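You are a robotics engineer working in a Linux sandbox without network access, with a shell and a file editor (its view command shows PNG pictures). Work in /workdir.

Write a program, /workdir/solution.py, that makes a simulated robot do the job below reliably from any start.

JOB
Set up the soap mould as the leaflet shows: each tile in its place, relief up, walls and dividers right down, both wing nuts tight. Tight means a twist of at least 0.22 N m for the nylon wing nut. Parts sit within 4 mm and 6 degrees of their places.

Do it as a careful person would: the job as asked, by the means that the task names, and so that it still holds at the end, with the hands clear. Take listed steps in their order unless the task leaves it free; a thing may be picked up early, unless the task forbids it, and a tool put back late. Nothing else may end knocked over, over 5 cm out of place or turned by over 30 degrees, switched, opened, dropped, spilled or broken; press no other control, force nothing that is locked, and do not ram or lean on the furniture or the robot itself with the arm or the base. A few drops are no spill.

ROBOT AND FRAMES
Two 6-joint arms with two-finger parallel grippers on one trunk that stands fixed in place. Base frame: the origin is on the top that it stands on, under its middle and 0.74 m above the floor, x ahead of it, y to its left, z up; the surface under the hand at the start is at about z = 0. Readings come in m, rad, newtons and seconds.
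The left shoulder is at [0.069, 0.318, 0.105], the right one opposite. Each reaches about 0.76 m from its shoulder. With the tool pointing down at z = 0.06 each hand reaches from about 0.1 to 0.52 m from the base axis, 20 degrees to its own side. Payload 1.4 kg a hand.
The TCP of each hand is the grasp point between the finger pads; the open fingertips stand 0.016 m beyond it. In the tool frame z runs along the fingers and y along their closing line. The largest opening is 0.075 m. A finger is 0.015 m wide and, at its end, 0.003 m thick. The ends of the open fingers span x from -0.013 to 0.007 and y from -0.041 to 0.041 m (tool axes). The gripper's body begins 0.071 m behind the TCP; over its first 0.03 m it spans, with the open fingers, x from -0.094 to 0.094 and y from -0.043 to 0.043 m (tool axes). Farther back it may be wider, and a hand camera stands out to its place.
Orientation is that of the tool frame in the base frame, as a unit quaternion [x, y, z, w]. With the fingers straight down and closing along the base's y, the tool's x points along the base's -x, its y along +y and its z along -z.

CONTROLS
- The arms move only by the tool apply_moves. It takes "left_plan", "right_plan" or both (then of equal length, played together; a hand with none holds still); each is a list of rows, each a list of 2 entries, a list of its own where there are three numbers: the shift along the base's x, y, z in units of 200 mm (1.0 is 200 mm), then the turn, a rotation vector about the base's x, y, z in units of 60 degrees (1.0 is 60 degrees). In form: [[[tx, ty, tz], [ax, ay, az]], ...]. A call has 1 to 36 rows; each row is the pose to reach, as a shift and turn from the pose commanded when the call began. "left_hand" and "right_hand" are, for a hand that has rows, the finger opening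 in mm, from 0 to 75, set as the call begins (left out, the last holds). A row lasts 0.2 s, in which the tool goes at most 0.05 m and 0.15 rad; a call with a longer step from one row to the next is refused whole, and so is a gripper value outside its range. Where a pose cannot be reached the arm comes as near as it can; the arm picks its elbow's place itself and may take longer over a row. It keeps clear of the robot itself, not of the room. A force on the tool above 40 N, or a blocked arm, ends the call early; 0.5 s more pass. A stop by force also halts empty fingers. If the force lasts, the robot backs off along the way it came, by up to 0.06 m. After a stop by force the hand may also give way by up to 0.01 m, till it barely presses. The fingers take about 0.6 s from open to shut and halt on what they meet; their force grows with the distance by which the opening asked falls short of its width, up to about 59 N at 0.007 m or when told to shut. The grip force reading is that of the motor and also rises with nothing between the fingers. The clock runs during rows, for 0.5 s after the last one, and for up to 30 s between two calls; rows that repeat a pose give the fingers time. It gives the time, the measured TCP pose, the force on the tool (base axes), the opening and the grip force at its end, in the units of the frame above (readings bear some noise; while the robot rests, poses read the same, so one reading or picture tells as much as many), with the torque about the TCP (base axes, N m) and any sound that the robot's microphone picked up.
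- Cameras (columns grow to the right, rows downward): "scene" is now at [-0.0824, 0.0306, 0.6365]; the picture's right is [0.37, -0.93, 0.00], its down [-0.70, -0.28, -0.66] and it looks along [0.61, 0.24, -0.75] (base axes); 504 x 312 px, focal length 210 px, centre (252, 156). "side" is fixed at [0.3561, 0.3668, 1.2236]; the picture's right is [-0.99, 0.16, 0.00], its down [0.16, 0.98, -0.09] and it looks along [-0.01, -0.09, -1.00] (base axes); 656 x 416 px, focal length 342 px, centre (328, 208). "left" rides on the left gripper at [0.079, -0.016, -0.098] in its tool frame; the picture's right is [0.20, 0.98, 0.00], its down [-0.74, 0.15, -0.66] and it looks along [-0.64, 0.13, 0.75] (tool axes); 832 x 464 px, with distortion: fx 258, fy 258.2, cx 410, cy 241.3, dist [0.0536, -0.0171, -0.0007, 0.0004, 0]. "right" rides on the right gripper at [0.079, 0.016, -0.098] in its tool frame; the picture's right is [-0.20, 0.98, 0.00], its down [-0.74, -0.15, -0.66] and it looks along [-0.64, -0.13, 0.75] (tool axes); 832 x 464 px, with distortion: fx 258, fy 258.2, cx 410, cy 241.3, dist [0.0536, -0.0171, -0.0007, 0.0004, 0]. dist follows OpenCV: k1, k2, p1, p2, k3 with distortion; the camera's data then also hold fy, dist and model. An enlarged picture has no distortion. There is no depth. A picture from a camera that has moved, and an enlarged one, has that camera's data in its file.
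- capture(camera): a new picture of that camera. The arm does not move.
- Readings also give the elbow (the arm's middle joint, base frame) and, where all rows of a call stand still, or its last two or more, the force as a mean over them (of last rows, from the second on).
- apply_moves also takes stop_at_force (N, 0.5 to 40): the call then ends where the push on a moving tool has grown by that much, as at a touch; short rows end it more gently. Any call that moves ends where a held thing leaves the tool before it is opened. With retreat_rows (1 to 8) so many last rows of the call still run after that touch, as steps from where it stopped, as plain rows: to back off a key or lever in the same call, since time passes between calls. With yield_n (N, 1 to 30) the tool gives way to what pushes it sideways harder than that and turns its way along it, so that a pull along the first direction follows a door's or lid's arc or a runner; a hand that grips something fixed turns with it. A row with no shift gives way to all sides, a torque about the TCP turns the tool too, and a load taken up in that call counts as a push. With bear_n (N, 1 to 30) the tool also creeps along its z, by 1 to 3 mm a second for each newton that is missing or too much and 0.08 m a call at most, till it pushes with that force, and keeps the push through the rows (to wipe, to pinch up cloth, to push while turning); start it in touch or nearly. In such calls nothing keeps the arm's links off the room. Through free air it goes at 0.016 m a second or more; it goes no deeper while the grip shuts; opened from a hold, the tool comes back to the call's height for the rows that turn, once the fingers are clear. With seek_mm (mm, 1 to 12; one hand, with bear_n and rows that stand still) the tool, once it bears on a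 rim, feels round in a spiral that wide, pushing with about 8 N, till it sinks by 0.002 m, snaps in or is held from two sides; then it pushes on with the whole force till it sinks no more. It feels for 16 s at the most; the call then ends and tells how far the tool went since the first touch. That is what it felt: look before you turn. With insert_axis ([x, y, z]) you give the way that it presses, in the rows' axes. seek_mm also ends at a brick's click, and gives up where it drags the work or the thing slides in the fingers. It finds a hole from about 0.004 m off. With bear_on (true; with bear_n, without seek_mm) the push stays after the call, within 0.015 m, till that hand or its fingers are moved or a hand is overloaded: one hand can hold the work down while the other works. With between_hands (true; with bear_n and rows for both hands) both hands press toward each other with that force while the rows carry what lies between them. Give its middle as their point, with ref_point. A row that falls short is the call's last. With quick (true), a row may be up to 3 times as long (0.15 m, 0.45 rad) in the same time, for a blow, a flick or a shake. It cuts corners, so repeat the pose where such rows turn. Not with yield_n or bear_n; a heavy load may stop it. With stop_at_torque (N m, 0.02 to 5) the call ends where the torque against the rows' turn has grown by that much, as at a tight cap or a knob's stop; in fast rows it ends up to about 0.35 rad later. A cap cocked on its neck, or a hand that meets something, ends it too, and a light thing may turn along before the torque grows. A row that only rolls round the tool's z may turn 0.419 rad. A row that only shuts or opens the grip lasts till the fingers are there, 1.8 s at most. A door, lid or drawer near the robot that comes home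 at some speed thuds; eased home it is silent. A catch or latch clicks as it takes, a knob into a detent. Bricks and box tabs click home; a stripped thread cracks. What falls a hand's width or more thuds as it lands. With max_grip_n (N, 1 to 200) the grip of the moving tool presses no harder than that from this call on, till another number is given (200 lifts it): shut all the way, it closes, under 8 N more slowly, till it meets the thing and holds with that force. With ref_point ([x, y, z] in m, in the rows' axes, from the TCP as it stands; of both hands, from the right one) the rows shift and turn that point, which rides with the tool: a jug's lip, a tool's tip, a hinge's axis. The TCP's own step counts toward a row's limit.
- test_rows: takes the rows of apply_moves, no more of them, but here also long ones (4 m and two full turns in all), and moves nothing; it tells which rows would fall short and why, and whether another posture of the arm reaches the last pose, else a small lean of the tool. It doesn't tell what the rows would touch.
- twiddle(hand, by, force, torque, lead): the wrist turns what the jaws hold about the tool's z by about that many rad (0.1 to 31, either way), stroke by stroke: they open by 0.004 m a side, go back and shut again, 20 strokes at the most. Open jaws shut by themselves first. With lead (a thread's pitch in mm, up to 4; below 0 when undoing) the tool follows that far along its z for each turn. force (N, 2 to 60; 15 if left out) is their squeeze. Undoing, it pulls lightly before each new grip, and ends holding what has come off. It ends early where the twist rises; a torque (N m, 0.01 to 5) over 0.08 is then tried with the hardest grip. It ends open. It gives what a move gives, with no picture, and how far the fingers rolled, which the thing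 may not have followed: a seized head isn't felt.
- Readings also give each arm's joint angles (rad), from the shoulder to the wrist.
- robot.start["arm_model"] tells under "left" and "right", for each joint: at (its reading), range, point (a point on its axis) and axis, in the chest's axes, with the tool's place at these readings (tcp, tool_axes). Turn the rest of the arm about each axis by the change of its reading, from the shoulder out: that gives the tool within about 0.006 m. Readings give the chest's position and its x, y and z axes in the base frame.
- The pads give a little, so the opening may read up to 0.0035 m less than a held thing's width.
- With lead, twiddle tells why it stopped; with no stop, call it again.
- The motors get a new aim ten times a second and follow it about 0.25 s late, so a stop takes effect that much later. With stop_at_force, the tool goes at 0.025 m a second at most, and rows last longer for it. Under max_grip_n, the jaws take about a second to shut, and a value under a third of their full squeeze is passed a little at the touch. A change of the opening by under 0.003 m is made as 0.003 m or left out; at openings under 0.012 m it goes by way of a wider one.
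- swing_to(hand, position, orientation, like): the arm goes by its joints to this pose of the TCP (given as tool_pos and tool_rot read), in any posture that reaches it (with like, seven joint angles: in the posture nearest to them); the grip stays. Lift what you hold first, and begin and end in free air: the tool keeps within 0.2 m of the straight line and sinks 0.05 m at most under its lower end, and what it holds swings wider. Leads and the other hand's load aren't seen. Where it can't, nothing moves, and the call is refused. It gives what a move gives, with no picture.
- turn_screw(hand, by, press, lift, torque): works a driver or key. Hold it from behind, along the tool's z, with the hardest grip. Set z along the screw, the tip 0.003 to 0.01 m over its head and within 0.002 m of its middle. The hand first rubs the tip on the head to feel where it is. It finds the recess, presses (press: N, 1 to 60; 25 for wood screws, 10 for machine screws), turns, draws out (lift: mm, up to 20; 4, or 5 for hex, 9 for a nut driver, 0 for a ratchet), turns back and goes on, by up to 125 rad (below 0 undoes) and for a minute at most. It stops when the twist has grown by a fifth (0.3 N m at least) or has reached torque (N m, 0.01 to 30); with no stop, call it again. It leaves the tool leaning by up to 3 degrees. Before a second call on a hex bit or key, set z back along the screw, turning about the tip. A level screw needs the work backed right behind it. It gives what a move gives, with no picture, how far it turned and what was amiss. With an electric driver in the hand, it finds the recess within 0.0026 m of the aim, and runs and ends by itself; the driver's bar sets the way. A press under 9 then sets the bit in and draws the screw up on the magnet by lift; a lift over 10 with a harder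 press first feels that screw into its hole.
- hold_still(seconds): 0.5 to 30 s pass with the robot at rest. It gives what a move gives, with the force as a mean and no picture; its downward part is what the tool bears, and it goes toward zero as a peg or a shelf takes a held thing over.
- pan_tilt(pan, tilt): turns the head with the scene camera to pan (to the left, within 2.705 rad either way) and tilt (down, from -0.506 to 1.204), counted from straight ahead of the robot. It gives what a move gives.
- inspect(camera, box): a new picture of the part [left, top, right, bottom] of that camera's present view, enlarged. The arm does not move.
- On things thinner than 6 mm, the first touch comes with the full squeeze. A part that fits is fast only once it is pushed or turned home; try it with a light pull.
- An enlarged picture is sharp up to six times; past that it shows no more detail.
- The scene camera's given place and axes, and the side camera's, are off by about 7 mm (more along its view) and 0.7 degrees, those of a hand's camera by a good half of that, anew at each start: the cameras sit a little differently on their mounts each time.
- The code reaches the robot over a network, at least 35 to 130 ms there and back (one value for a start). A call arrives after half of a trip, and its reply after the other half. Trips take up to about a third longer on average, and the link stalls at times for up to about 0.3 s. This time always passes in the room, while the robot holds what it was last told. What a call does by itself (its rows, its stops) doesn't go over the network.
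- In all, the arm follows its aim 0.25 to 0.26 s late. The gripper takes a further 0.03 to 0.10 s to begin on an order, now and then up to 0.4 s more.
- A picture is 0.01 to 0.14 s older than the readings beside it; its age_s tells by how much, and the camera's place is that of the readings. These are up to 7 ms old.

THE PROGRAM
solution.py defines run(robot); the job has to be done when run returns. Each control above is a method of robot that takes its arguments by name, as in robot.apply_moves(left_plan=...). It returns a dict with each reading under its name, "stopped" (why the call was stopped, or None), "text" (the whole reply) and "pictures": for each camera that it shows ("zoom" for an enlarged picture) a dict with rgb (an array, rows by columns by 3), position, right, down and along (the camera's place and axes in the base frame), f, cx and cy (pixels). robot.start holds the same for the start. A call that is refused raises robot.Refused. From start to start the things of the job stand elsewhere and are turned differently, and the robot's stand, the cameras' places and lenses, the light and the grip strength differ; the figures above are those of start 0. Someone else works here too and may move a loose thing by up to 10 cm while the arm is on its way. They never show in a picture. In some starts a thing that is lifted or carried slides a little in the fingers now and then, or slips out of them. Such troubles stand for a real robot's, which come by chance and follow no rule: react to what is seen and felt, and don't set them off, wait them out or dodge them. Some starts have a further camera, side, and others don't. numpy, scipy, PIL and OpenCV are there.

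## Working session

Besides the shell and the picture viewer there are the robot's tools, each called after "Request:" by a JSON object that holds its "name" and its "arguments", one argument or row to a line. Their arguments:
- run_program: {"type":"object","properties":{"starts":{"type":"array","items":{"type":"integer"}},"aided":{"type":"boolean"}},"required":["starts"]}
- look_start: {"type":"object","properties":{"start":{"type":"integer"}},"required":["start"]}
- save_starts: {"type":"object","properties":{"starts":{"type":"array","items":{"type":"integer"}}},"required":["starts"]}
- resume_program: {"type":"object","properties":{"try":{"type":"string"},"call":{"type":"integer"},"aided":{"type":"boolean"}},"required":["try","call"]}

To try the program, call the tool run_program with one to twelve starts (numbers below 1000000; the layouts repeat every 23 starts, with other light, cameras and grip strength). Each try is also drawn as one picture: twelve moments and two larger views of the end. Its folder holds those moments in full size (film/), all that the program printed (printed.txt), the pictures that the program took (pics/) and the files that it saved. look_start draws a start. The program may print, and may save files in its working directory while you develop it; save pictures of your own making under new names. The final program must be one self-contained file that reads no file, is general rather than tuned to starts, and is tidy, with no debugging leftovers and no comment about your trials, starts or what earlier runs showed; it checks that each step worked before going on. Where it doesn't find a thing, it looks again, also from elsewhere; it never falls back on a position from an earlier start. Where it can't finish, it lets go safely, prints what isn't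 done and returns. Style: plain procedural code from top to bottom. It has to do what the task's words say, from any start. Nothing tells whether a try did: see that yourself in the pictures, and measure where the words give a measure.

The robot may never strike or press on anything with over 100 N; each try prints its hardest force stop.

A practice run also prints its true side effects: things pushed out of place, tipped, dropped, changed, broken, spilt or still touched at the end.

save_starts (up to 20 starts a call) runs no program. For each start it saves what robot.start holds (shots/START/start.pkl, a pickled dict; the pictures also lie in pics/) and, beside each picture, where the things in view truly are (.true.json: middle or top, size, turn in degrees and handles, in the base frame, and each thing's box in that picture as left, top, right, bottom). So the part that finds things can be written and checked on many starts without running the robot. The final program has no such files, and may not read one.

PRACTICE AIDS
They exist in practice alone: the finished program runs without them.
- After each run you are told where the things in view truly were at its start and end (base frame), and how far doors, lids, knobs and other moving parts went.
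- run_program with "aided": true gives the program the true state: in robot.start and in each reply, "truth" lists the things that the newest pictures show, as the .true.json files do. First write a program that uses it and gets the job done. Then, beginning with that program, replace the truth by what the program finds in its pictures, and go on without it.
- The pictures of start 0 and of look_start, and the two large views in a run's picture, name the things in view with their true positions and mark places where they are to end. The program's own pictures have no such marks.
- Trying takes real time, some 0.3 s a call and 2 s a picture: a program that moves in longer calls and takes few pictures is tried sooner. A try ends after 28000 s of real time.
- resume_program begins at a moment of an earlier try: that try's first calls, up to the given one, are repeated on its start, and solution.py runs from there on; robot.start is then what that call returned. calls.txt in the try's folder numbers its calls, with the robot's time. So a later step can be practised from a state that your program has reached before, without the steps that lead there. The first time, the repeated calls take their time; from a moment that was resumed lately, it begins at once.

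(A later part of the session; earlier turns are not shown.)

```bash
cd /workdir; cat src/6_looking*
```

```text
# ---------------------------------------------------------------- looking

def turn_head(job, pan, tilt):
    pan, tilt = float(pan), float(min(tilt, 1.2))
    if np.abs(np.subtract(job["now"]["head pan, tilt"], (pan, tilt))).max() > 0.02:
        note(job, job["robot"].pan_tilt(pan=pan, tilt=tilt))


def head_camera(job):
    """Roughly where the head's camera is, reckoned from where it was at the start."""
    (pan, tilt), pivot = job["now"]["head pan, tilt"], np.array([-0.16, 0, 0])
    position = pivot + rz(pan - job["first pan"]) @ (job["lens"]["head"]["position"] - pivot)
    return pose(rz(pan - np.pi / 2) @ rx(-np.pi / 2 - tilt), position)


def enlarged(job, camera, box):
    return job["robot"].inspect(camera="scene" if camera == "head" else camera, box=[int(b) for b in box])["pictures"]["zoom"]


def view_of(job, camera, picture):
    view = make_view(picture, camera, job["mount"][camera])
    view.update(source=camera, reading=view["reported"] if camera == "head" else joints(job, camera))
    if camera == "head":
        job["head"] = job["stand"]["head"] @ view["reported"]
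    return view


def pixels(job, camera, points):
    """Where points show in a camera's whole picture, as shares of its width and height."""
    lens = job["lens"][camera]
    seen = apply(inv(head_camera(job) if camera == "head" else tool(job, camera) @ job["mount"][camera]), points)
    return ([lens["cx"], lens["cy"]] + lens["f"] * seen[:, :2] / np.maximum(seen[:, 2:], 0.01)) / lens["rgb"].shape[1::-1]


def face(job, points):
    if (np.abs(pixels(job, "head", points) - 0.5) > 0.45).any():
        x, y, z = points.mean(0)
        turn_head(job, np.arctan2(y, x + 0.16), np.arctan2(0.63 - z, np.hypot(x + 0.16, y) - 0.08))


def look(job, camera, points):
    """A picture from the head or a hand, enlarged so that the points fill it."""
    uv, size = np.clip(pixels(job, camera, points), 0, 1), job["lens"][camera]["rgb"].shape[1::-1]
    half = np.clip(np.ptp(uv, axis=0).max() * 1.08 + 0.03, 1 / 6, 1) / 2
    centre = np.clip((uv.min(0) + uv.max(0)) / 2, half, 1 - half)
    return view_of(job, camera, enlarged(job, camera, np.r_[(centre - half) * size, (centre + half) * size]))


def outline(job, name, T=None, margin=0.0):
    box = SHAPES[job["kind"][name]]["box"] + np.outer([-1, 1], [margin, margin, margin])
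    return apply(job["poses"][name] if T is None else T, corners_of(box))


def link_masks(job, arm):
    frames = job["stand"][arm] @ [pose(p=arm_foot(arm) - [0, 0, 0.15]), *links(arm, joints(job, arm) + job["joint_error"][arm])]
    return [("bench", mask, T) for mask, T in zip([LINK_MASK] * 3 + [WRIST_MASK], frames)]


def bench_scene(job):
    return [(name, SHAPES[job["kind"][name]], np.eye(4)) for name in job["poses"]]


def scene_now(job):
    """All that may show in a picture, as (body, shape, pose on the body), and the bodies' poses."""
    poses = dict(job["poses"], bench=np.eye(4), head=job["head"], **{arm: tool(job, arm) for arm in ARMS})
    if job["held"]:
        poses[job["held"]["name"]] = poses[job["held"]["arm"]] @ job["held"]["in_hand"]
    scene = bench_scene(job)
    for arm in ARMS:
        scene += [(arm, FINGER_MASKS[k], shift(0, k * opening(job, arm) / 2, 0)) for k in (-1, 1)]
        scene += [(arm, HAND_MASK, np.eye(4))] + link_masks(job, arm)
    return scene, poses


def kept(job, view):
    """Makes a view independent of the robot's later moves: it gets a body of its own, and the arms as they stood."""
    scene, poses = scene_now(job)
    old, new = view["body"], f"{view['body']} at {job['now']['time']} {view['centre']}"
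    robot = [(new, solid, local) if name == old else ("bench", solid, poses[name] @ local) for name, solid, local in scene[len(bench_scene(job)):]]
    return dict(view, body=new, pose=poses[old], **{"only here": robot})


def poses_with(job, views):
    return dict(job["poses"], bench=np.eye(4), **{view["body"]: view["pose"] for view in views})


def belief(job, name, poses):
    """What is known of a body's pose before a picture is fitted."""
    T, held = poses[name], job["held"]
    if name in ARMS or name == "head":
        return prior(name, None, T, *((1.5, 0.3) if name in ARMS else (0.8, 0.1)))
    if held and held["name"] == name:
        slide, in_hand = 0.3 if held["checked"] else 3, inv(poses[held["arm"]]) @ T
        if job["kind"][name] == "nut":
            return prior(name, held["arm"], in_hand, (0.3, slide, slide), (5, 1.5, 12), in_hand @ shift(0, 0, 0.015))
        return prior(name, held["arm"], in_hand, (slide, 0.3, slide), (0.4, 4, 0.4), shift(-0.004, 0, 0.002))
    if name in job["placed"] and job["kind"][name] == "nut":
        on_base = inv(poses["base"]) @ T
        return prior(name, "base", pose(rz(heading(on_base)), np.r_[job["placed"][name][:2, 3], on_base[2, 3]]), (0.3, 0.3, 3), (2, 2, 10))
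    if name in job["placed"]:
        play = (0.3, 0.3, 0.5) if job["kind"][name] in ("block", "cleat") else (0.5, 0.6, 0.5)
        return prior(name, "base", nearest_alike(job["kind"][name], job["placed"][name], inv(poses["base"]) @ T), play, (0.5, 0.3, 1))
    flat, gap = levelled(job["kind"][name], T)
    if lies_flat(job["kind"][name], T):
        return prior(name, None, flat, (8, 8, 0.3), (2, 10, 10), pose(rz(heading(T)), flat[:3, 3]))
    if gap < 0.0025:
        return prior(name, None, flat, (8, 8, 0.2), (0.15, 0.15, 5))
    return prior(name, None, T, (8, 8, 1.5), (3, 3, 5))


def shows(job, result, name):
    """How well a part's edges were found; a glossy black nut never shows all of its own."""
    return result["share"][name] / (0.75 if job["kind"][name] == "nut" else 1)


def mould(job):
    return ["base"] + list(job["placed"])


def adopt(job, result, names, arm=None):
    """Takes fitted poses over, and with them where the arm's hand truly is."""
    job["poses"].update({name: result["poses"][name] for name in names})
    if arm:
        job["joint_error"][arm] = job["joint_error"][arm] + joints_for(job, arm, result["poses"][arm])[0] - joints(job, arm)
    if job["held"] and job["held"]["name"] in names:
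        job["held"]["in_hand"] = inv(result["poses"][job["held"]["arm"]]) @ result["poses"][job["held"]["name"]]


def probe(view, scene, poses, name, spots):
    """The colours at rows of spots (mm) on a part, for the rows that are wholly in view."""
    camera = poses[view["body"]] @ view["mount"]
    points = apply(inv(camera) @ poses[name], spots.reshape(-1, 3) / 1000)
    uv = project(view, points)
    placed = [(body, solid, poses[body] @ local) for body, solid, local in scene + view.get("only here", [])]
    depth = cast(camera[:3, 3], rays_of(view, camera, uv), placed)[0]
    shown = ((depth > points[:, 2] - 0.001) & (uv > 0).all(1) & (uv < view["size"]).all(1)).reshape(spots.shape[:2]).all(1)
    return opponent(sample(view["rgb"], uv)).reshape(spots.shape)[shown]


def flanked(spots, beside):
    """Each spot (mm) in a row with a point to either side of it."""
    return np.array(spots)[:, None] + np.array([[0], [-1], [1]]) * np.array(beside)[..., None, :]


# Spots in a part's grooves, slots or recess, which look different from what lies beside them.
GROOVE_PROBES = [(y, z) for y in (-5.5, -3.8) for z in (0, 50)] * 2 + [(-7, z) for z in (12, 20, 30, 38)]
QUADRANTS = np.array([(i, k, 0) for i in (-1, 1) for k in (-1, 1)])
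MARKS = {"wall": flanked([(x, y, z) for x in (-GROOVE_X, GROOVE_X) for y, z in GROOVE_PROBES], [8, 0, 0]),
         "block": flanked([(y - 8, 0, z) for y, z in GROOVE_PROBES], [0, 8, 0]),
         "long divider": flanked([(x, y, z) for x in (-GROOVE_X, GROOVE_X) for y in (-2, 2) for z in (30, 35, 40, 45)], [8, 0, 0]),
         "short divider": flanked([(0, y, z) for y in (-2, 2) for z in (5, 10, 15, 20)], [8, 0, 0]),
         **dict.fromkeys(TILES, flanked(QUADRANTS * [20.3, 8.3, 0], QUADRANTS * [5.5, -5.5, 0]))}


def marks_seen(view, scene, poses, name, kind):
    """How plainly a part's marks show where its pose puts them."""
    colour = probe(view, scene, poses, name, MARKS[kind])
    return (np.minimum(norm(colour[:, :1] - colour[:, 1:]).min(1), 0.4) - 0.12).sum()


def right_way_round(views, scene, poses, name, kind):
    """The part's pose, flipped if its marks are on the other side. A divider that stands is taken to be upright."""
    options = [poses[name], poses[name] @ flipped(kind)]
    if kind not in MARKS:
        return options[0]
    seen = [sum(marks_seen(view, scene, dict(poses, **{name: T}), name, kind) for view in views) for T in options]
    return options[np.argmax([marks + 0.8 * (kind in DIVIDERS and T[2, 2] > 0.9) for marks, T in zip(seen, options)])]


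# ---------------------------------------------------------------- finding things on the bench

# How each material differs from the bench in the picture (see opponent): lit from above, and in the shade.
TINTS = {"table": [(0, 0, 0), (-0.45, 0, 0.02)], "red": [(-0.15, 0.52, -0.07), (-0.8, 0.68, 0.19)],
         "pine": [(0.23, 0.04, 0.19), (-0.45, 0.21, 0.33)], "white": [(0.56, -0.43, -0.42), (0, -0.3, -0.31)],
         "pink": [(0.35, 0.87, -1.0), (-0.39, 1.0, -0.85)], "yellow": [(0.19, 0.03, 1.64), (-0.57, 0.19, 1.85)],
         "green": [(-0.02, -2.0, 0.53), (-0.74, -1.6, 0.68)], "black": [(-0.9, -0.38, -0.5), (-1.4, -0.25, -0.3)],
         "room": [(0.2, -1.9, -1.0), (-0.5, -1.5, -0.9)]}
VANTAGES = [(None, -0.4), (None, 0.55), ("left", 0.85), ("right", -0.75)]
RACK_TOP = 0.005
Q_ASIDE = np.array([0.75, 0.35, 1.0, 0.9, np.pi / 2, 0.0])


def camera_of(view):
    return view["pose"] @ view["mount"]


def silhouettes(job, view, scene, material=None):
    mask, poses = np.zeros(view["rgb"].shape[:2], np.uint8), poses_with(job, [view])
    for name, solid, local in scene:
        for box, m in zip(solid["boxes"], solid["material"]):
            points = apply(inv(camera_of(view)) @ poses[name] @ local, corners_of(box))
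            if material in (None, m) and points[:, 2].max() > 0.05:
                points[:, 2] = np.maximum(points[:, 2], 0.03)
                cv2.fillConvexPoly(mask, cv2.convexHull(np.round(project(view, points)).astype(np.int32)), 1)
    return cv2.dilate(mask, np.ones((3, 3))) > 0


def with_materials(job, view):
    """Adds to a view the material that each pixel shows, judged against the colour of the bench."""
    if view["source"] not in job["bench colour"]:
        xs, ys = range(120, 520, 10), range(-400, 300 if view["source"] == "head" else 500, 10)
        uv = project(view, apply(inv(camera_of(view)), grid(xs, ys, [0], 0)[:, :3]))
        hidden = sample(silhouettes(job, view, bench_scene(job)).astype(np.float32), uv) > 0
        job["bench colour"][view["source"]] = np.median(sample(view["rgb"], uv[((uv > 0) & (uv < view["size"])).all(1) & ~hidden]), 0)
    colour = opponent(view["rgb"] * ALBEDO[0] / job["bench colour"][view["source"]]) - opponent(ALBEDO[0])
    tints = np.array(list(TINTS.values()), np.float32).reshape(-1, 3) * [0.25, 1, 1]
    nearest = ((tints ** 2).sum(1) - 2 * (colour * [0.25, 1, 1]) @ tints.T).argmin(2)
    view.update(material=np.uint8([MATERIALS.index(m) for m in TINTS])[nearest // 2], lit=nearest % 2 == 0)
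    return view


def wide_view(job, vantage):
    """The head's whole picture at twice its size, with one arm held aside or both at rest."""
    aside, pan = vantage
    for arm in ARMS:
        if arm != aside:
            rest(job, arm)
    if aside:
        travel(job, aside, Q_ASIDE)
    turn_head(job, pan, 0.85)
    h, w = np.array(job["lens"]["head"]["rgb"].shape[:2]) // 2
    quarters = [[enlarged(job, "head", (x, y, x + w, y + h)) for x in (0, w)] for y in (0, h)]
    rgb = np.vstack([np.hstack([quarter["rgb"] for quarter in row]) for row in quarters])
    return with_materials(job, kept(job, view_of(job, "head", dict(quarters[0][0], rgb=rgb))))


def template(kind, T):
    """Points on a part's upper side, points inside it and points just around it, as it lies at T."""
    solid = SHAPES[kind]
    low, high = apply(T, solid["points"]).min(0) - 0.008, apply(T, solid["points"]).max(0) + 0.008
    xy = np.stack(np.meshgrid(np.arange(low[0], high[0], 0.0013), np.arange(low[1], high[1], 0.0013), indexing="ij"), -1)
    depth, material, _ = cast(np.array([0, 0, 8.0]), np.c_[xy.reshape(-1, 2) / 8, -np.ones(xy.size // 2)], [(kind, solid, T)])
    hit, own = (depth < 8).reshape(xy.shape[:2]).astype(np.uint8), (material == solid["material"][0]).reshape(xy.shape[:2])
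    top = np.c_[xy[own], 8 - depth[own.ravel()]]
    around = xy[cv2.dilate(hit, np.ones((11, 11))) > cv2.dilate(hit, np.ones((5, 5)))]
    top, around = (points[np.linspace(0, len(points) - 1, 47).astype(int)] for points in (top, around))
    inside = top[::2] * [1, 1, 0.6 if kind != "nut" else 1]
    return top, inside, np.c_[around, np.full(len(around), np.median(top[:, 2]))]


def candidates(job, view, kind, R, height, area):
    """Likely poses of a part that is turned by R and lies at some height, judged by the materials in a view."""
    rng = np.random.default_rng(0)
    scene, camera, m = bench_scene(job), camera_of(view), SHAPES[kind]["material"][0]
    robot = silhouettes(job, view, view["only here"])
    own = (view["material"] == m) & ~silhouettes(job, view, scene, m) & ~(robot & (MATERIALS[m] in ("white", "black")))
    lit = own & (view["lit"] | (kind == "nut"))
    doubt = 0.35 * (robot | silhouettes(job, view, scene))
    around = lit if kind != "nut" else (view["material"] != MATERIALS.index("table")) & (doubt == 0) | own
    maps = np.dstack([np.maximum(lit, doubt), np.maximum(own, doubt), around]).astype(np.float32)
    T = shift(0, 0, height) @ resting(kind, R)
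    groups = template(kind, T)
    points, group = np.vstack(groups), np.repeat([0, 1, 2], [len(g) for g in groups])
    weights = np.array([0.6, 0.4, -0.8])[group] / np.bincount(group)[group]
    rays = rays_of(view, camera, np.argwhere(lit)[:, ::-1])
    xy = camera[:2, 3] + rays[:, :2] * (np.median(groups[0][:, 2]) - camera[2, 3]) / np.minimum(rays[:, 2:], -0.01)
    xy = xy[(xy > area[0]).all(1) & (xy < area[1]).all(1) & (free_of_clutter(job["clutter"], xy) > 0)]
    if not len(xy):
        return []
    radius = norm(points[:, :2]).max()
    xy = rng.permutation(xy[np.unique(np.round(xy / (0.012 if kind == "base" else 0.005)), axis=0, return_index=True)[1]])[:1500]
    yaws = np.arange(0, 2 * np.pi if kind == "nut" else np.pi, min(0.012 / radius, 0.3))
    d = np.c_[np.repeat(xy, len(yaws), 0), np.tile(yaws, len(xy))]

    def scores(d, blur):
        c, s = np.cos(d[:, 2:]), np.sin(d[:, 2:])
        world = np.stack(np.broadcast_arrays(d[:, :1] + c * points[:, 0] - s * points[:, 1], d[:, 1:2] + s * points[:, 0] + c * points[:, 1], points[:, 2]), -1)
        uv = project(view, (world.astype(np.float32) - camera[:3, 3].astype(np.float32)) @ camera[:3, :3].astype(np.float32))
        values = sample(cv2.GaussianBlur(maps, (0, 0), blur), uv)[:, np.arange(len(points)), group]
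        return np.where(((uv > 0) & (uv < view["size"])).all(2), values, 0.3) @ weights

    def distinct(d, score, count):
        keep = []
        for k in np.argsort(-score)[:3000]:
            gaps = np.abs(d[keep] - d[k]) if keep else np.ones((1, 3))
            if (norm(gaps[:, :2]) + radius * np.abs(np.sin(gaps[:, 2] / (1 + (kind == "nut"))))).min() > 0.006 + 0.12 * radius:
                keep.append(k)
                if len(keep) == count:
                    break
        return d[keep], score[keep]

    d, score = distinct(d, np.concatenate([scores(part, 1.5) for part in np.array_split(d, len(d) // 15000 + 1)]), 30)
    for size in (0.005, 0.003, 0.002, 0.001):
        trials = d[:, None] + np.r_[np.zeros((1, 3)), rng.normal(size=(60, 3))] * [size, size, size / radius]
        score = scores(trials.reshape(-1, 3), 0.8).reshape(len(d), -1)
        d, score = trials[np.arange(len(d)), score.argmax(1)], score.max(1)
    return [(value, pose(rz(yaw), (x, y, 0)) @ T) for (x, y, yaw), value in zip(*distinct(d, score, 4))]


def spot(job, views, name, turns, heights=None, area=BENCH):
    """Looks for a part in views of the head. Gives how well the best pose fits (0 to 1) and that pose."""
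    kind = job["kind"][name]
    heights = heights or [RACK_TOP if kind in DIVIDERS and turns[0][2, 2] == 1 else 0]
    found = [(score, T, view) for view in views for R in turns for height in heights for score, T in candidates(job, view, kind, R, height, area)]
    best = 0, None
    for score, T, view in sorted(found, key=lambda f: -f[0])[:5]:
        if score < max(0.25, 2 * best[0] - 1 + 0.05):
            break
        scene, poses = bench_scene(job) + [(name, SHAPES[kind], np.eye(4))], dict(poses_with(job, [view]), **{name: T})
        poses = search([view], scene, poses, [name], {name}, (2.5, 2.5, 0), (0, 0, 0.15 / norm(np.ptp(SHAPES[kind]["box"], axis=0)) * 1.5))
        result = fit([view], scene, poses, [belief(job, name, poses)], {name}, (4, 3), 3.0)
        merit = (score + result["share"][name]) / 2
        if merit > best[0]:
            best = merit, right_way_round([view], scene, result["poses"], name, kind)
    return best


def map_clutter(job, views):
    """Maps the signed distance to the bench's edges and to the tall things on it, with all that these hide."""
    xy = np.stack(np.meshgrid(*[np.arange(low, high, CELL) for low, high in BENCH.T], indexing="ij"), -1)
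    foreign, bare = np.zeros((2,) + xy.shape[:2], bool)
    for view in views:
        known = silhouettes(job, view, bench_scene(job) + view["only here"])
        odd = np.isin(view["material"], [MATERIALS.index(m) for m in ("white", "black", "room")])
        uv = project(view, apply(inv(camera_of(view)), np.dstack([xy, np.zeros(xy.shape[:2])])))
        inside = ((uv > 0) & (uv < view["size"] - 1)).all(2) & (sample(known.astype(np.float32), uv) == 0)
        foreign |= inside & (sample(odd.astype(np.float32), uv) > 0.5)
        bare |= inside & (sample((view["material"] == 0).astype(np.float32), uv) > 0.5)
    foreign = (foreign & ~bare & ((xy[..., 0] > 0.48) | (np.abs(xy[..., 1]) > 0.42))).astype(np.uint8)
    _, labels, stats, _ = cv2.connectedComponentsWithStats(cv2.morphologyEx(foreign, cv2.MORPH_OPEN, np.ones((3, 3))))
    foreign = ((labels > 0) & (stats[labels, cv2.CC_STAT_AREA] > 400)).astype(np.uint8)
    labels = cv2.connectedComponents(1 - cv2.morphologyEx(foreign, cv2.MORPH_CLOSE, np.ones((9, 9))))[1]
    free = (labels == labels[40, 180]).astype(np.uint8)
    sides = xy[(free == 0) & (xy[..., 0] > 0.12) & (xy[..., 0] < 0.48), 1]
    right, left = sides[sides < -0.4].max(initial=BENCH[0, 1]), sides[sides > 0.4].min(initial=BENCH[1, 1])
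    job["walls"] = [block_at(pose(), [[-1, low, 0], [1, high, 1]]) for low, high in ((-2, right), (left, 2))]
    job["clutter"] = CELL * (cv2.distanceTransform(free, cv2.DIST_L2, 5) - cv2.distanceTransform(1 - free, cv2.DIST_L2, 5)).clip(-250, 250)


SURE, LIKELY = 0.78, 0.65


def survey(job, names, views):
    """Finds the named parts anew. Adds to the views, from one side after another, till all of them show well."""
    merits = dict.fromkeys(names, 0)
    for name in names:
        job["poses"].pop(name, None)
    for count, usual, enough in ((2, True, SURE), (4, True, SURE), (4, False, LIKELY)):
        wanted = [name for name in names if merits[name] < enough - 0.15 * (job["kind"][name] == "nut")]
        if wanted:
            views += [wide_view(job, vantage) for vantage in VANTAGES[len(views):count]]
        for name in wanted:
            turns, usual_turns = rest_turns(job["kind"][name]), 4 if job["kind"][name] == "nut" else 1
            best = job["poses"].pop(name, None)
            merit, T = spot(job, views, name, turns[:usual_turns] if usual else turns[usual_turns:])
            if merit > max(merits[name], 0.5):
                merits[name], best = merit, T
            if best is not None:
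                job["poses"][name] = best
    return merits
```

```bash
cd /workdir; cat src/7z_fallen* src/9_nuts* src/9z_job*
```

```text
# ---------------------------------------------------------------- finding a part that has fallen or been moved

def face_points(kind):
    """Points spread over the faces of a part's bulk, and for each the outward normal times the area that it stands for."""
    low, high = SHAPES[kind]["boxes"][0] if kind == "cleat" else SHAPES[kind]["box"] * ([0.9, 0.6, 0.9] if kind == "nut" else 1)
    counts = np.clip(np.round((high - low) / np.cbrt(np.prod(high - low)) * 3.5), 1, 16).astype(int)
    points, areas = [], []
    for axis in range(3):
        for sign, side in ((-1, low), (1, high)):
            steps = [side[k:k + 1] if k == axis else low[k] + (np.arange(n) + 0.5) / n * (high - low)[k] for k, n in enumerate(counts)]
            points.append(np.stack(np.meshgrid(*steps), -1).reshape(-1, 3))
            areas += [sign * np.eye(3)[axis] * np.prod(np.delete((high - low) / counts, axis))] * len(points[-1])
    return np.vstack(points), np.array(areas)


def relief_map(job):
    """The height of the known things over the bench, in cells of 2 mm."""
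    xy = np.stack(np.meshgrid(*[np.arange(low, high, 0.002) for low, high in BENCH.T], indexing="ij"), -1)
    placed = [(name, solid, job["poses"][name]) for name, solid, _ in bench_scene(job) if job["poses"][name][2, 3] < 0.12]
    depth = cast(np.array([0, 0, 8.0]), np.c_[xy.reshape(-1, 2) / 8, -np.ones(xy.size // 2)], placed)[0]
    return np.maximum(8 - depth, 0).reshape(xy.shape[:2]).astype(np.float32)


def evidence(job, view, kind):
    """For every second pixel: whether it speaks for (1) or against (-1) the part showing there, and the depth of the known things."""
    m, camera = SHAPES[kind]["material"][0], camera_of(view)
    poses, own = poses_with(job, [view]), view["material"][::2, ::2] == SHAPES[kind]["material"][0]
    rays = rays_of(view, camera, np.argwhere(np.ones_like(own))[:, ::-1] * 2.0)
    depth, material, _ = cast(camera[:3, 3], rays, [(name, solid, poses[name] @ local) for name, solid, local in bench_scene(job)])
    known = cv2.dilate((material == m).reshape(own.shape).astype(np.uint8), np.ones((3, 3))) > 0
    points = camera[:3, 3] + rays * np.minimum(depth, 2)[:, None] / np.where(material == 0, 1.1, 1)[:, None]
    on_bench = (free_of_clutter(job["clutter"], points[:, :2]) > 0).reshape(own.shape)
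    value = np.where(own, 1.0 * (~known & on_bench), -1) * ~silhouettes(job, view, view["only here"])[::2, ::2]
    return np.dstack([cv2.GaussianBlur(value.astype(np.float32), (0, 0), 1), depth.reshape(own.shape)]).astype(np.float32)


def tumbled(job, views, kind, near=None):
    """Likely poses for a part that may lie anyhow, on the bench or on other things, judged by the materials in the views."""
    rng, heights = np.random.default_rng(job["setbacks"]), relief_map(job)
    (points, areas), rim = face_points(kind), SHAPES[kind]["points"]
    points, feet = points - middle(kind), np.vstack([rim[::len(rim) // 150 + 1], points]) - middle(kind)
    maps, radius, seeds = [evidence(job, view, kind) for view in views], norm(feet).max(), []
    for view, values in zip(views, maps):
        camera = camera_of(view)
        rays = rays_of(view, camera, np.argwhere(values[..., 0] > 0.6)[:, ::-1] * 2.0)
        xy = camera[:2, 3] + rays[:, :2] * (rng.uniform(0, 0.07, (len(rays), 1)) - camera[2, 3]) / np.minimum(rays[:, 2:], -0.01)
        seeds.append(xy if near is None else xy[norm(xy - near[:2]) < radius + 0.06])
    if not sum(len(xy) for xy in seeds):
        return []

    def weigh(R, xy):
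        turned_feet = feet @ R.transpose(0, 2, 1)
        gaps = turned_feet[..., 2] - sample(heights, (turned_feet[..., :2] + xy[:, None] - BENCH[0])[..., ::-1] / 0.002)
        centre = np.c_[xy, -gaps.min(1)]
        tipping = np.max([np.where(turned_feet @ way > -0.003, gaps, 1).min(1) for way in rz(np.arange(8) * np.pi / 4)[:, 0]], 0) + centre[:, 2]
        world, facing, score = points @ R.transpose(0, 2, 1) + centre[:, None], areas @ R.transpose(0, 2, 1), 0
        for view, values in zip(views, maps):
            camera = camera_of(view)
            rays = world - camera[:3, 3]
            seen = rays @ camera[:3, :3]
            uv = project(view, seen)
            value, depth = np.moveaxis(sample(values, uv / 2), -1, 0)
            shown = ((uv > 0) & (uv < view["size"])).all(2) & (seen[..., 2] < depth + 0.003)
            score += (value * shown * np.maximum(-(facing * rays).sum(2), 0) / norm(rays)).sum(1)
        return score / len(views) / (norm(areas).sum() / 4) - 15 * tipping, centre

    n, faces = 6000, np.array([rx(k * np.pi / 2) for k in range(2)] + [ry(np.pi / 2)])
    R = rz(rng.uniform(0, 2 * np.pi, n)) @ rx(rng.normal(size=n) * rng.choice([0, 0.15, 0.5], n)) @ rz(rng.uniform(0, 2 * np.pi, n))
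    R, xy = R @ rng.choice(faces, n), rng.choice(np.vstack(seeds), n) + rng.normal(size=(n, 2)) * 0.15 * radius
    score, centre = (np.concatenate(column) for column in zip(*[weigh(R[k:k + 1000], xy[k:k + 1000]) for k in range(0, n, 1000)]))
    for count, size in zip((60, 50, 40, 30, 24, 18, 12, 10, 8, 6, 5), np.geomspace(0.012, 0.0012, 11)):
        keep, extent = [], np.abs(R) @ np.ptp(SHAPES[kind]["box"], axis=0)
        for k in np.argsort(-score)[:1500]:
            if len(keep) < count and (norm(centre[keep] - centre[k]) + norm(extent[keep] - extent[k])).min(initial=1) > 0.25 * radius:
                keep.append(k)
        steps = rng.normal(size=(len(keep), 1200 // count, 5)) * size * rng.choice([0, 0.5, 1.5], (len(keep), 1200 // count, 5))
        steps[:, 0] = 0
        turns = rot((steps[..., 2:] / np.maximum(norm(np.cross(feet[:, None], np.eye(3))).max(0), 0.02)).reshape(-1, 3))
        R, xy = np.repeat(R[keep], 1200 // count, 0) @ turns, (centre[keep, None, :2] + steps[..., :2]).reshape(-1, 2)
        score, centre = weigh(R, xy)
        best = score.reshape(len(keep), -1).argmax(1) + np.arange(len(keep)) * (1200 // count)
        R, score, centre = R[best], score[best], centre[best]
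    return [pose(R[k], centre[k] - R[k] @ middle(kind)) for k in np.argsort(-score) if score[k] > 0.5 * score.max()]


def best_guess(job, views, name, guesses):
    """Fits each guess at a missing part's pose to the views. Gives how well the best one shows, and its pose."""
    kind = job["kind"][name]
    scene, poses = bench_scene(job) + [(name, SHAPES[kind], np.eye(4))], poses_with(job, views)
    best, degrees = (0, None), np.degrees(0.003 / np.maximum(np.ptp(SHAPES[kind]["box"], axis=0)[[[1, 2], [0, 2], [0, 1]]].max(1) / 2, 0.02))
    for T in guesses + [T @ flipped(kind) for T in guesses if kind in ("cleat", "nut")]:
        start = search(views, scene, dict(poses, **{name: T}), [name], {name}, 3, degrees, T @ pose(p=middle(kind)))
        start[name] = right_way_round(views, scene, start, name, kind)
        result = fit(views, scene, start, [prior(name, None, start[name], 5, 5)], {name}, (5, 3, 3), 3.0)
        merit = shows(job, result, name) * min(result["count"][name] / 60, 1) ** 0.3
        if merit > best[0]:
            best = merit, result["poses"][name]
    return best


def close_views(job, centre):
    """Pictures of a place from the nearer hand, taken from two sides and fitted to the known parts."""
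    views = []
    for arm in sorted(ARMS, key=lambda arm: norm(centre - arm_foot(arm))):
        for q in [] if views or holds(job, arm) else viewpoints(job, arm, [centre], 3)[1:]:
            travel(job, arm, q, 0.075)
            view = kept(job, look(job, arm, centre + corners_of(np.array([[-0.12, -0.12, 0], [0.12, 0.12, 0.04]]))))
            result = fit([view], bench_scene(job), poses_with(job, [view]), [prior(view["body"], None, view["pose"], 1, 0.2)], landmarks(job), (5, 3))
            views.append(with_materials(job, dict(view, pose=result["poses"][view["body"]])))
    return views


def track_down(job, name, views, guesses):
    """Looks for a part however it lies: first in the head's views, then from close by. Says whether it was found."""
    kind, last = job["kind"][name], job["last seen"].get(name, job["poses"]["base"])
    job["poses"].pop(name, None)
    merit, T = best_guess(job, views, name, guesses + tumbled(job, views, kind))
    places = [apply(last, middle(kind)), last[:3, 3] + np.random.default_rng(job["setbacks"]).normal(size=3) * 0.1]
    if merit > 0.45:
        guesses = [T] + guesses
        places = [apply(T, middle(kind))] + [place for place in places if norm((place - apply(T, middle(kind)))[:2]) > 0.05]
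    for place in places:
        close = close_views(job, place * [1, 1, 0])
        closer, U = best_guess(job, close, name, guesses + tumbled(job, close, kind, place)) if close else (0, None)
        if closer > 0.6 or merit > 0.8:
            job["poses"][name] = U if closer > 0.6 else T
            return True
    return False

# ---------------------------------------------------------------- screwing a nut down

# Half open, the fingers straddle the nut's hub and push both wings round; wide open, they clear the wings.
STRADDLE, CLEAR_OF_WINGS = 0.019, 0.062
STROKE, WING_LAG, RAISED, PRESSED = np.radians(200), 0.56, 0.009, 0.003
TIGHT = 0.36


def stroke_poses(stroke, yaws):
    R = stroke["lean"] @ rz(yaws) @ DOWN
    return pose(R, stroke["centre"] - R @ [-0.002, -0.001, 0.016])


def plan_stroke(job, name):
    """The arm, its lean and its first heading for a stroke to the right about the nut's stud."""
    around, yaws, options = obstacles(job, [name]), np.arange(72) * np.pi / 36, []
    centre = apply(job["poses"]["base"], np.r_[job["placed"][name][:2, 3], (CLEAT_TOP + 6.5) / 1000])
    for arm in ARMS:
        for lean in [np.zeros(3)] + [rz(way * np.pi / 4) @ [size, 0, 0] for size in (0.07, 0.14, 0.2) for way in range(8)]:
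            stroke = {"arm": arm, "centre": centre, "lean": rot(lean), "trim": np.zeros(6), "idle": [0.08], "snug": False}
            tools = stroke_poses(stroke, yaws)
            q, margin = joints_for(job, arm, tools)
            room = clearance(shift(0, 0, RAISED) @ tools, hand_balls(arm, CLEAR_OF_WINGS), around)
            margin = np.minimum(margin, 20 * np.minimum(room, room_for_arm(job, arm, q, around)))
            worst = np.min([np.roll(margin, k) for k in range(round(STROKE / yaws[1]) + 1)], 0)
            options.append((min(worst.max(), 0.14) - 0.25 * norm(lean), dict(stroke, first=yaws[worst.argmax()])))
    merit, stroke = max(options, key=lambda option: option[0])
    if merit < -0.03:
        raise Setback("no hand has room to turn the wing nut")
    return stroke


def stroke_yaw(job, stroke):
    """The hand's present heading, counted on from the middle of the stroke."""
    middle_yaw = stroke["first"] - STROKE / 2
    return middle_yaw + heading(rz(-middle_yaw) @ stroke["lean"].T @ aim(job, stroke["arm"])[:3, :3] @ DOWN)


def sweep(job, stroke, yaw, jaws=None, lift=0.0, **options):
    """Turns the hand about the stud to a heading, once the jaws are as asked."""
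    arm, start = stroke["arm"], stroke_yaw(job, stroke)
    yaws = np.linspace(start, yaw, int(abs(yaw - start) / 0.13) + 2)
    path = list(joints_for(job, arm, pose(p=stroke["trim"][:3] + [0, 0, lift]) @ stroke_poses(stroke, yaws))[0])
    return play(job, arm, path[:1] * (0 if jaws is None else 4) + path[1:], jaws, **options)


def on_stud(job, seat, height, yaw):
    """The pose of a nut on the stud of a seat, so high over the cleat."""
    return pose(rz(yaw), apply(job["poses"]["base"], np.r_[seat[:2, 3], CLEAT_TOP / 1000 + height]))


def read_nut(job, arm, name):
    """Fits where the hand is, and how far the nut has turned and sunk on its stud. Gives its height over the cleat."""
    view = look(job, arm, outline(job, name, margin=0.02))
    scene, before = scene_now(job)
    others = [other for other in mould(job) if other != name]
    priors = [prior(arm, None, before[arm], 3, 0.5)] + [belief(job, other, before) for other in others[1:]]
    for spread in (0, 3, 8):
        poses = search([view], scene, before, [arm], set(others), spread, spread / 10, before[name]) if spread else before
        result, tries = fit([view], scene, poses, priors, set(others)), []
        for turn, height in [(turn, height) for turn in (0, 0.8, -0.8, 1.6) for height in (0.0015, 0.005)]:
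            if not tries or turn == 0 or max(tries)[0] < 0.8:
                poses = dict(result["poses"], **{name: on_stud(job, job["placed"][name], height, heading(before[name]) + turn)})
                poses = search([view], scene, poses, [name], {name}, (0.3, 0.3, 1.2), (0.5, 0.5, 15))
                alone = fit([view], scene, poses, [belief(job, name, poses)], {name}, (4, 3), 3.0)
                tries.append((shows(job, alone, name), len(tries), alone))
        if min(max(tries)[0], total_share(result, others)) > 0.6:
            adopt(job, max(tries)[2], others + [name], arm)
            return (inv(job["poses"]["base"]) @ job["poses"][name])[2, 3] - CLEAT_TOP / 1000
    raise Setback("the wing nut is not seen on its stud")


def turn_nut(job, stroke, snug):
    """Takes the nut round to the stroke's end, in small steps once it is snug. Gives True as soon as it is tight."""
    arm, last, jaws = stroke["arm"], stroke["first"] - STROKE, STRADDLE
    for _ in range(40):
        if snug:
            stopped = sweep(job, stroke, max(stroke_yaw(job, stroke) - 0.13 * (jaws is None), last), jaws, -PRESSED)
        else:
            stopped = sweep(job, stroke, last, jaws, -PRESSED, stop_at_torque=0.2)
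        torque, jaws = job["now"][arm + "_wrist_torque"][2], None
        twist = torque - np.median(stroke["idle"])
        if norm(offset(aim(job, arm), tool(job, arm))[:2] - stroke["trim"][:2]) > 0.013:
            raise Setback("the fingers have slid off the wing nut")
        if twist > TIGHT and (job["now"][arm + "_finger_force"] > 6 or twist > TIGHT + 0.2):
            return True
        if stroke_yaw(job, stroke) < last + 0.02:
            break
        snug |= "torque" in (stopped or "")
    stroke["snug"] = twist > 0.13
    stroke["idle"] += [torque] * (not stroke["snug"])
    return False


def screw_down(job, name):
    """Turns a nut that sits on its stud, stroke by stroke, till it is tight on the cleat."""
    stroke = plan_stroke(job, name)
    arm, first = stroke["arm"], stroke["first"]
    travel_to(job, arm, shift(0, 0, 0.03) @ stroke_poses(stroke, first), CLEAR_OF_WINGS)
    job["doubted"].add(name)
    height = read_nut(job, arm, name)
    job["doubted"].remove(name)
    stroke["trim"] = lag(job, arm)
    for n in range(24):
        behind = (heading(job["poses"][name]) - first) % np.pi
        start = first if behind < 0.6 else first + behind - np.pi
        sweep(job, stroke, start, lift=RAISED if n else 0.03)
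        line_up(job, arm, stroke_poses(stroke, start), stroke["centre"][None], 0.0015, trim=stroke["trim"] if n else None)
        stroke["trim"] = lag(job, arm)
        tight = turn_nut(job, stroke, stroke["snug"] or height < 0.0013)
        job["poses"][name] = pose(rz(heading(tool(job, arm)) + WING_LAG), job["poses"][name][:3, 3])
        set_jaws(job, arm, CLEAR_OF_WINGS)
        if tight:
            height = min(height, read_nut(job, arm, name))
            if height < 0.0025:
                job["tight"].add(name)
                break
            sweep(job, stroke, first, STRADDLE)
            set_jaws(job, arm, CLEAR_OF_WINGS)
        sweep(job, stroke, first, lift=RAISED)
        height = read_nut(job, arm, name)
    move_by(job, arm, z=0.04)
    if name not in job["tight"]:
        raise Setback("the wing nut does not go down to the cleat")

# ---------------------------------------------------------------- the job

def begin(robot):
    """All that the program knows, as one dict; at first only what the start's readings tell."""
    start = robot.start
    job = {"robot": robot, "now": dict(start), "first pan": start["head pan, tilt"][0],
           "lens": dict(start["pictures"], head=start["pictures"]["scene"]), "head": camera_pose(start["pictures"]["scene"]),
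           "bench colour": {}, "walls": [], "clutter": np.ones(np.ceil(np.diff(BENCH, axis=0)[0] / CELL).astype(int), np.float32),
           "adrift": set(ARMS), "out": set(ARMS), "calibrated": False,
           "kind": {"base": "base", "rack": "rack"}, "poses": {}, "last seen": {}, "held": None, "placed": {}, "tight": set(),
           "doubted": set(), "failed": {}, "setbacks": 0}
    job["command"] = {arm: joints(job, arm) for arm in ARMS}
    job["nominal mount"] = dict({arm: inv(read_pose(job, arm)) @ camera_pose(job["lens"][arm]) for arm in ARMS}, head=np.eye(4))
    for kind, _ in sum(STEPS, []):
        job["kind"][f"{kind} {sum(other == kind for other in job['kind'].values()) + 1}"] = kind
    return job


def parts(job):
    return [name for name, kind in job["kind"].items() if kind in ENTRY]


def prepare(job):
    """Finds the parts and what stands around them, and calibrates the robot on them."""
    job.update(stand=dict.fromkeys(ARMS + ["head"], np.eye(4)), mount=dict(job["nominal mount"]), poses={},
               calibration=dict.fromkeys(ARMS, np.zeros(6)), joint_error=dict.fromkeys(ARMS, np.zeros(6)))
    views = [wide_view(job, vantage) for vantage in VANTAGES]
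    for names in (["base"], parts(job)):
        survey(job, names, views)
        if "base" not in job["poses"]:
            raise Setback("the mould's base is not to be seen")
        add_rack(job)
        adjust(job, views)
        map_clutter(job, views)
    calibrate(job, views)


def add_rack(job):
    """The rack stands under the dividers: the long one in one row of slots, the short ones in the other."""
    long, short = ([T for name, T in job["poses"].items() if job["kind"][name] == kind] for kind in DIVIDERS)
    if long and short:
        side = np.sign((inv(long[0]) @ short[0])[1, 3])
        job["poses"]["rack"] = pose(rz(heading(long[0])), apply(long[0], (0, 0.024 * side, 0)) * [1, 1, 0])


def empty(job, seats):
    return [(kind, seat) for kind, seat in seats if not any(seat is taken for taken in job["placed"].values())]


def open_seats(job):
    """The seats that are still empty in the first step that is not done."""
    return next((empty(job, step) for step in STEPS if empty(job, step)), [])


def loose_nuts(job):
    return [name for name in job["placed"] if job["kind"][name] == "nut" and name not in job["tight"]]


def next_move(job):
    """Brings one part to its seat, or a stage nearer to it. A part that lies astray on the mould goes first."""
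    if loose_nuts(job) and not job["held"]:
        return screw_down(job, loose_nuts(job)[0])
    seats, loose = open_seats(job), [name for name in parts(job) if name in job["poses"] and name not in job["placed"]]
    in_hand = [job["held"]["name"]] if job["held"] else []
    astray = [name for name in loose if on_mould(job, name) and name not in in_hand]
    due = [name for name in loose if job["kind"][name] in dict(seats)]
    plan = plan_move(job, in_hand or astray or due, [] if len(in_hand + astray) > 1 else seats)
    if plan is None:
        raise Setback("no way is found to take the next part")
    try:
        if job["held"] or pick(job, plan):
            (put_in if "seat" in plan else hand_over if "next grasp" in plan else put_down)(job, plan)
    except Setback:
        job["failed"].setdefault(job["kind"][plan["name"]], []).append(plan["grasp"])
        raise


def get_clear(job, arm):
    """Lifts what the hand holds over the mould, or else lets go of whatever is between its fingers and draws back."""
    held = job["held"]
    if holds(job, arm):
        lowest = outline(job, held["name"])[:, 2].min()
        if lowest < 0.1 and glide(job, arm, [shift(0, 0, 0.105 - lowest) @ tool(job, arm)], step=0.008):
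            let_go(job)
    elif held or tool(job, arm)[2, 3] < 0.125:
        glide(job, arm, [tool(job, arm)] * 2, jaws=opening(job, arm) + 0.012 * (job["now"][arm + "_finger_force"] > 3))
        glide(job, arm, [aim(job, arm) @ shift(0, 0, -0.05 if held else -0.03)], step=0.008)


def camera_beliefs(views):
    return [prior(view["body"], None, view["pose"], 0.8, 0.1) for view in views]


def find_group(job, views, names):
    """Finds some things again that move as one. Says whether they were seen."""
    scene, before, best = bench_scene(job), poses_with(job, views), (0.4, None)
    for mm in (0, 5, 25, 60):
        if best[0] < 0.7:
            poses = search(views, scene, before, names, set(names), (mm, mm, 0), (0, 0, mm / 4)) if mm else before
            priors = camera_beliefs(views) + [belief(job, name, poses) for name in names]
            result = fit(views, scene, poses, priors, set(names), (6, 4, 3), 3.0)
            if total_share(result, names) > best[0] + 0.03:
                best = total_share(result, names), result
    if best[1]:
        adopt(job, best[1], names)
    return best[1] is not None


def out_of_place(job, views, names):
    """Those of the named parts that do not show where they should in the views."""
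    poses = poses_with(job, views)
    priors = camera_beliefs(views) + [prior(name, None, poses[name], 0.7, 0.3) for name in job["poses"]]
    result = fit(views, bench_scene(job), poses, priors, set(job["poses"]), (4, 3), 3.0)
    return [name for name in names if result["count"][name] > 40 and shows(job, result, name) < 0.5]


def take_stock(job):
    """Gets the hands out of the way, and finds anew the mould and each part that is not where it was."""
    for arm in sorted(job["out"], key=lambda arm: holds(job, arm)):
        get_clear(job, arm)
    views = [wide_view(job, vantage) for vantage in VANTAGES[:2]]
    job["last seen"].update(job["poses"])
    for name in job["doubted"]:
        job["poses"].pop(name, None)
        job["placed"].pop(name, None)
    if not find_group(job, views, mould(job)):
        raise Setback("the mould is not to be seen")
    loose = [name for name in parts(job) if name not in job["placed"] and not (job["held"] and job["held"]["name"] == name)]
    if "rack" in job["poses"] and out_of_place(job, views, ["rack"]):
        find_group(job, views, ["rack"])
    lost = [name for name in loose if name not in job["poses"]] + out_of_place(job, views, [name for name in loose if name in job["poses"]])
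    merits = survey(job, lost, views)
    spotted = {name: job["poses"].pop(name) for name in lost if name in job["poses"]}
    for name in sorted(lost, key=merits.get, reverse=True):
        guesses = [poses[name] for poses in (spotted, job["last seen"]) if name in poses]
        if job["kind"][name] == "nut" and placed_of(job, "cleat"):
            guesses += [on_stud(job, seat, 0.004, yaw) for _, seat in empty(job, STEPS[-1]) for yaw in np.arange(4) * np.pi / 4]
        track_down(job, name, views, guesses)
    exposed = [name for name in job["placed"] if job["kind"][name] in TILES + ("wall",) and not placed_of(job, "long divider")]
    for name in out_of_place(job, views, exposed) if exposed else []:
        seat = job["placed"].pop(name)
        if not track_down(job, name, views, [job["last seen"][name]]) or sits_in(job, name, seat, 0.0015):
            job["placed"][name], job["poses"][name] = seat, job["last seen"][name]
    for name in [name for name in lost if name in job["poses"]]:
        for kind, seat in empty(job, sum(STEPS, [])):
            if kind == job["kind"][name] and sits_in(job, name, seat):
                job["placed"][name] = seat
    job["doubted"].clear()


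def work(job):
    """Goes through the leaflet's steps, and takes stock after each setback. Ends when all is done or nothing comes of many tries."""
    tries, done, unsure = 0, 0, False
    while (open_seats(job) or loose_nuts(job) or unsure) and tries < 14:
        try:
            if not job["calibrated"]:
                prepare(job)
            elif unsure or job["doubted"]:
                take_stock(job)
            unsure = False
            if open_seats(job) or loose_nuts(job):
                next_move(job)
        except (Setback, job["robot"].Refused) as setback:
            print("Setback:", setback)
            job["setbacks"], unsure = job["setbacks"] + 1, True
            if job["held"]:
                job["held"]["setbacks"] += 1
        progress = len(job["placed"]) + len(job["tight"])
        tries, done = (0, progress) if progress > done else (tries + 1, done)


def finish(job):
    """Lays down what is still held, takes the hands clear, and tells what is not done."""
    try:
        if job["held"]:
            plan = plan_aside(job, job["held"]["name"], job["held"])
            if plan:
                put_down(job, plan)
        for arm in sorted(job["out"]):
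            get_clear(job, arm)
            rest(job, arm)
    except (Setback, job["robot"].Refused) as setback:
        print("Setback:", setback)
    undone = [f"{name} is not in place" for name in parts(job) if name not in job["placed"]] + [f"{name} is not tight" for name in loose_nuts(job)]
    print("Not done: " + "; ".join(undone) if undone else "The mould is set up.")


def run(robot):
    job = begin(robot)
    work(job)
    finish(job)
```

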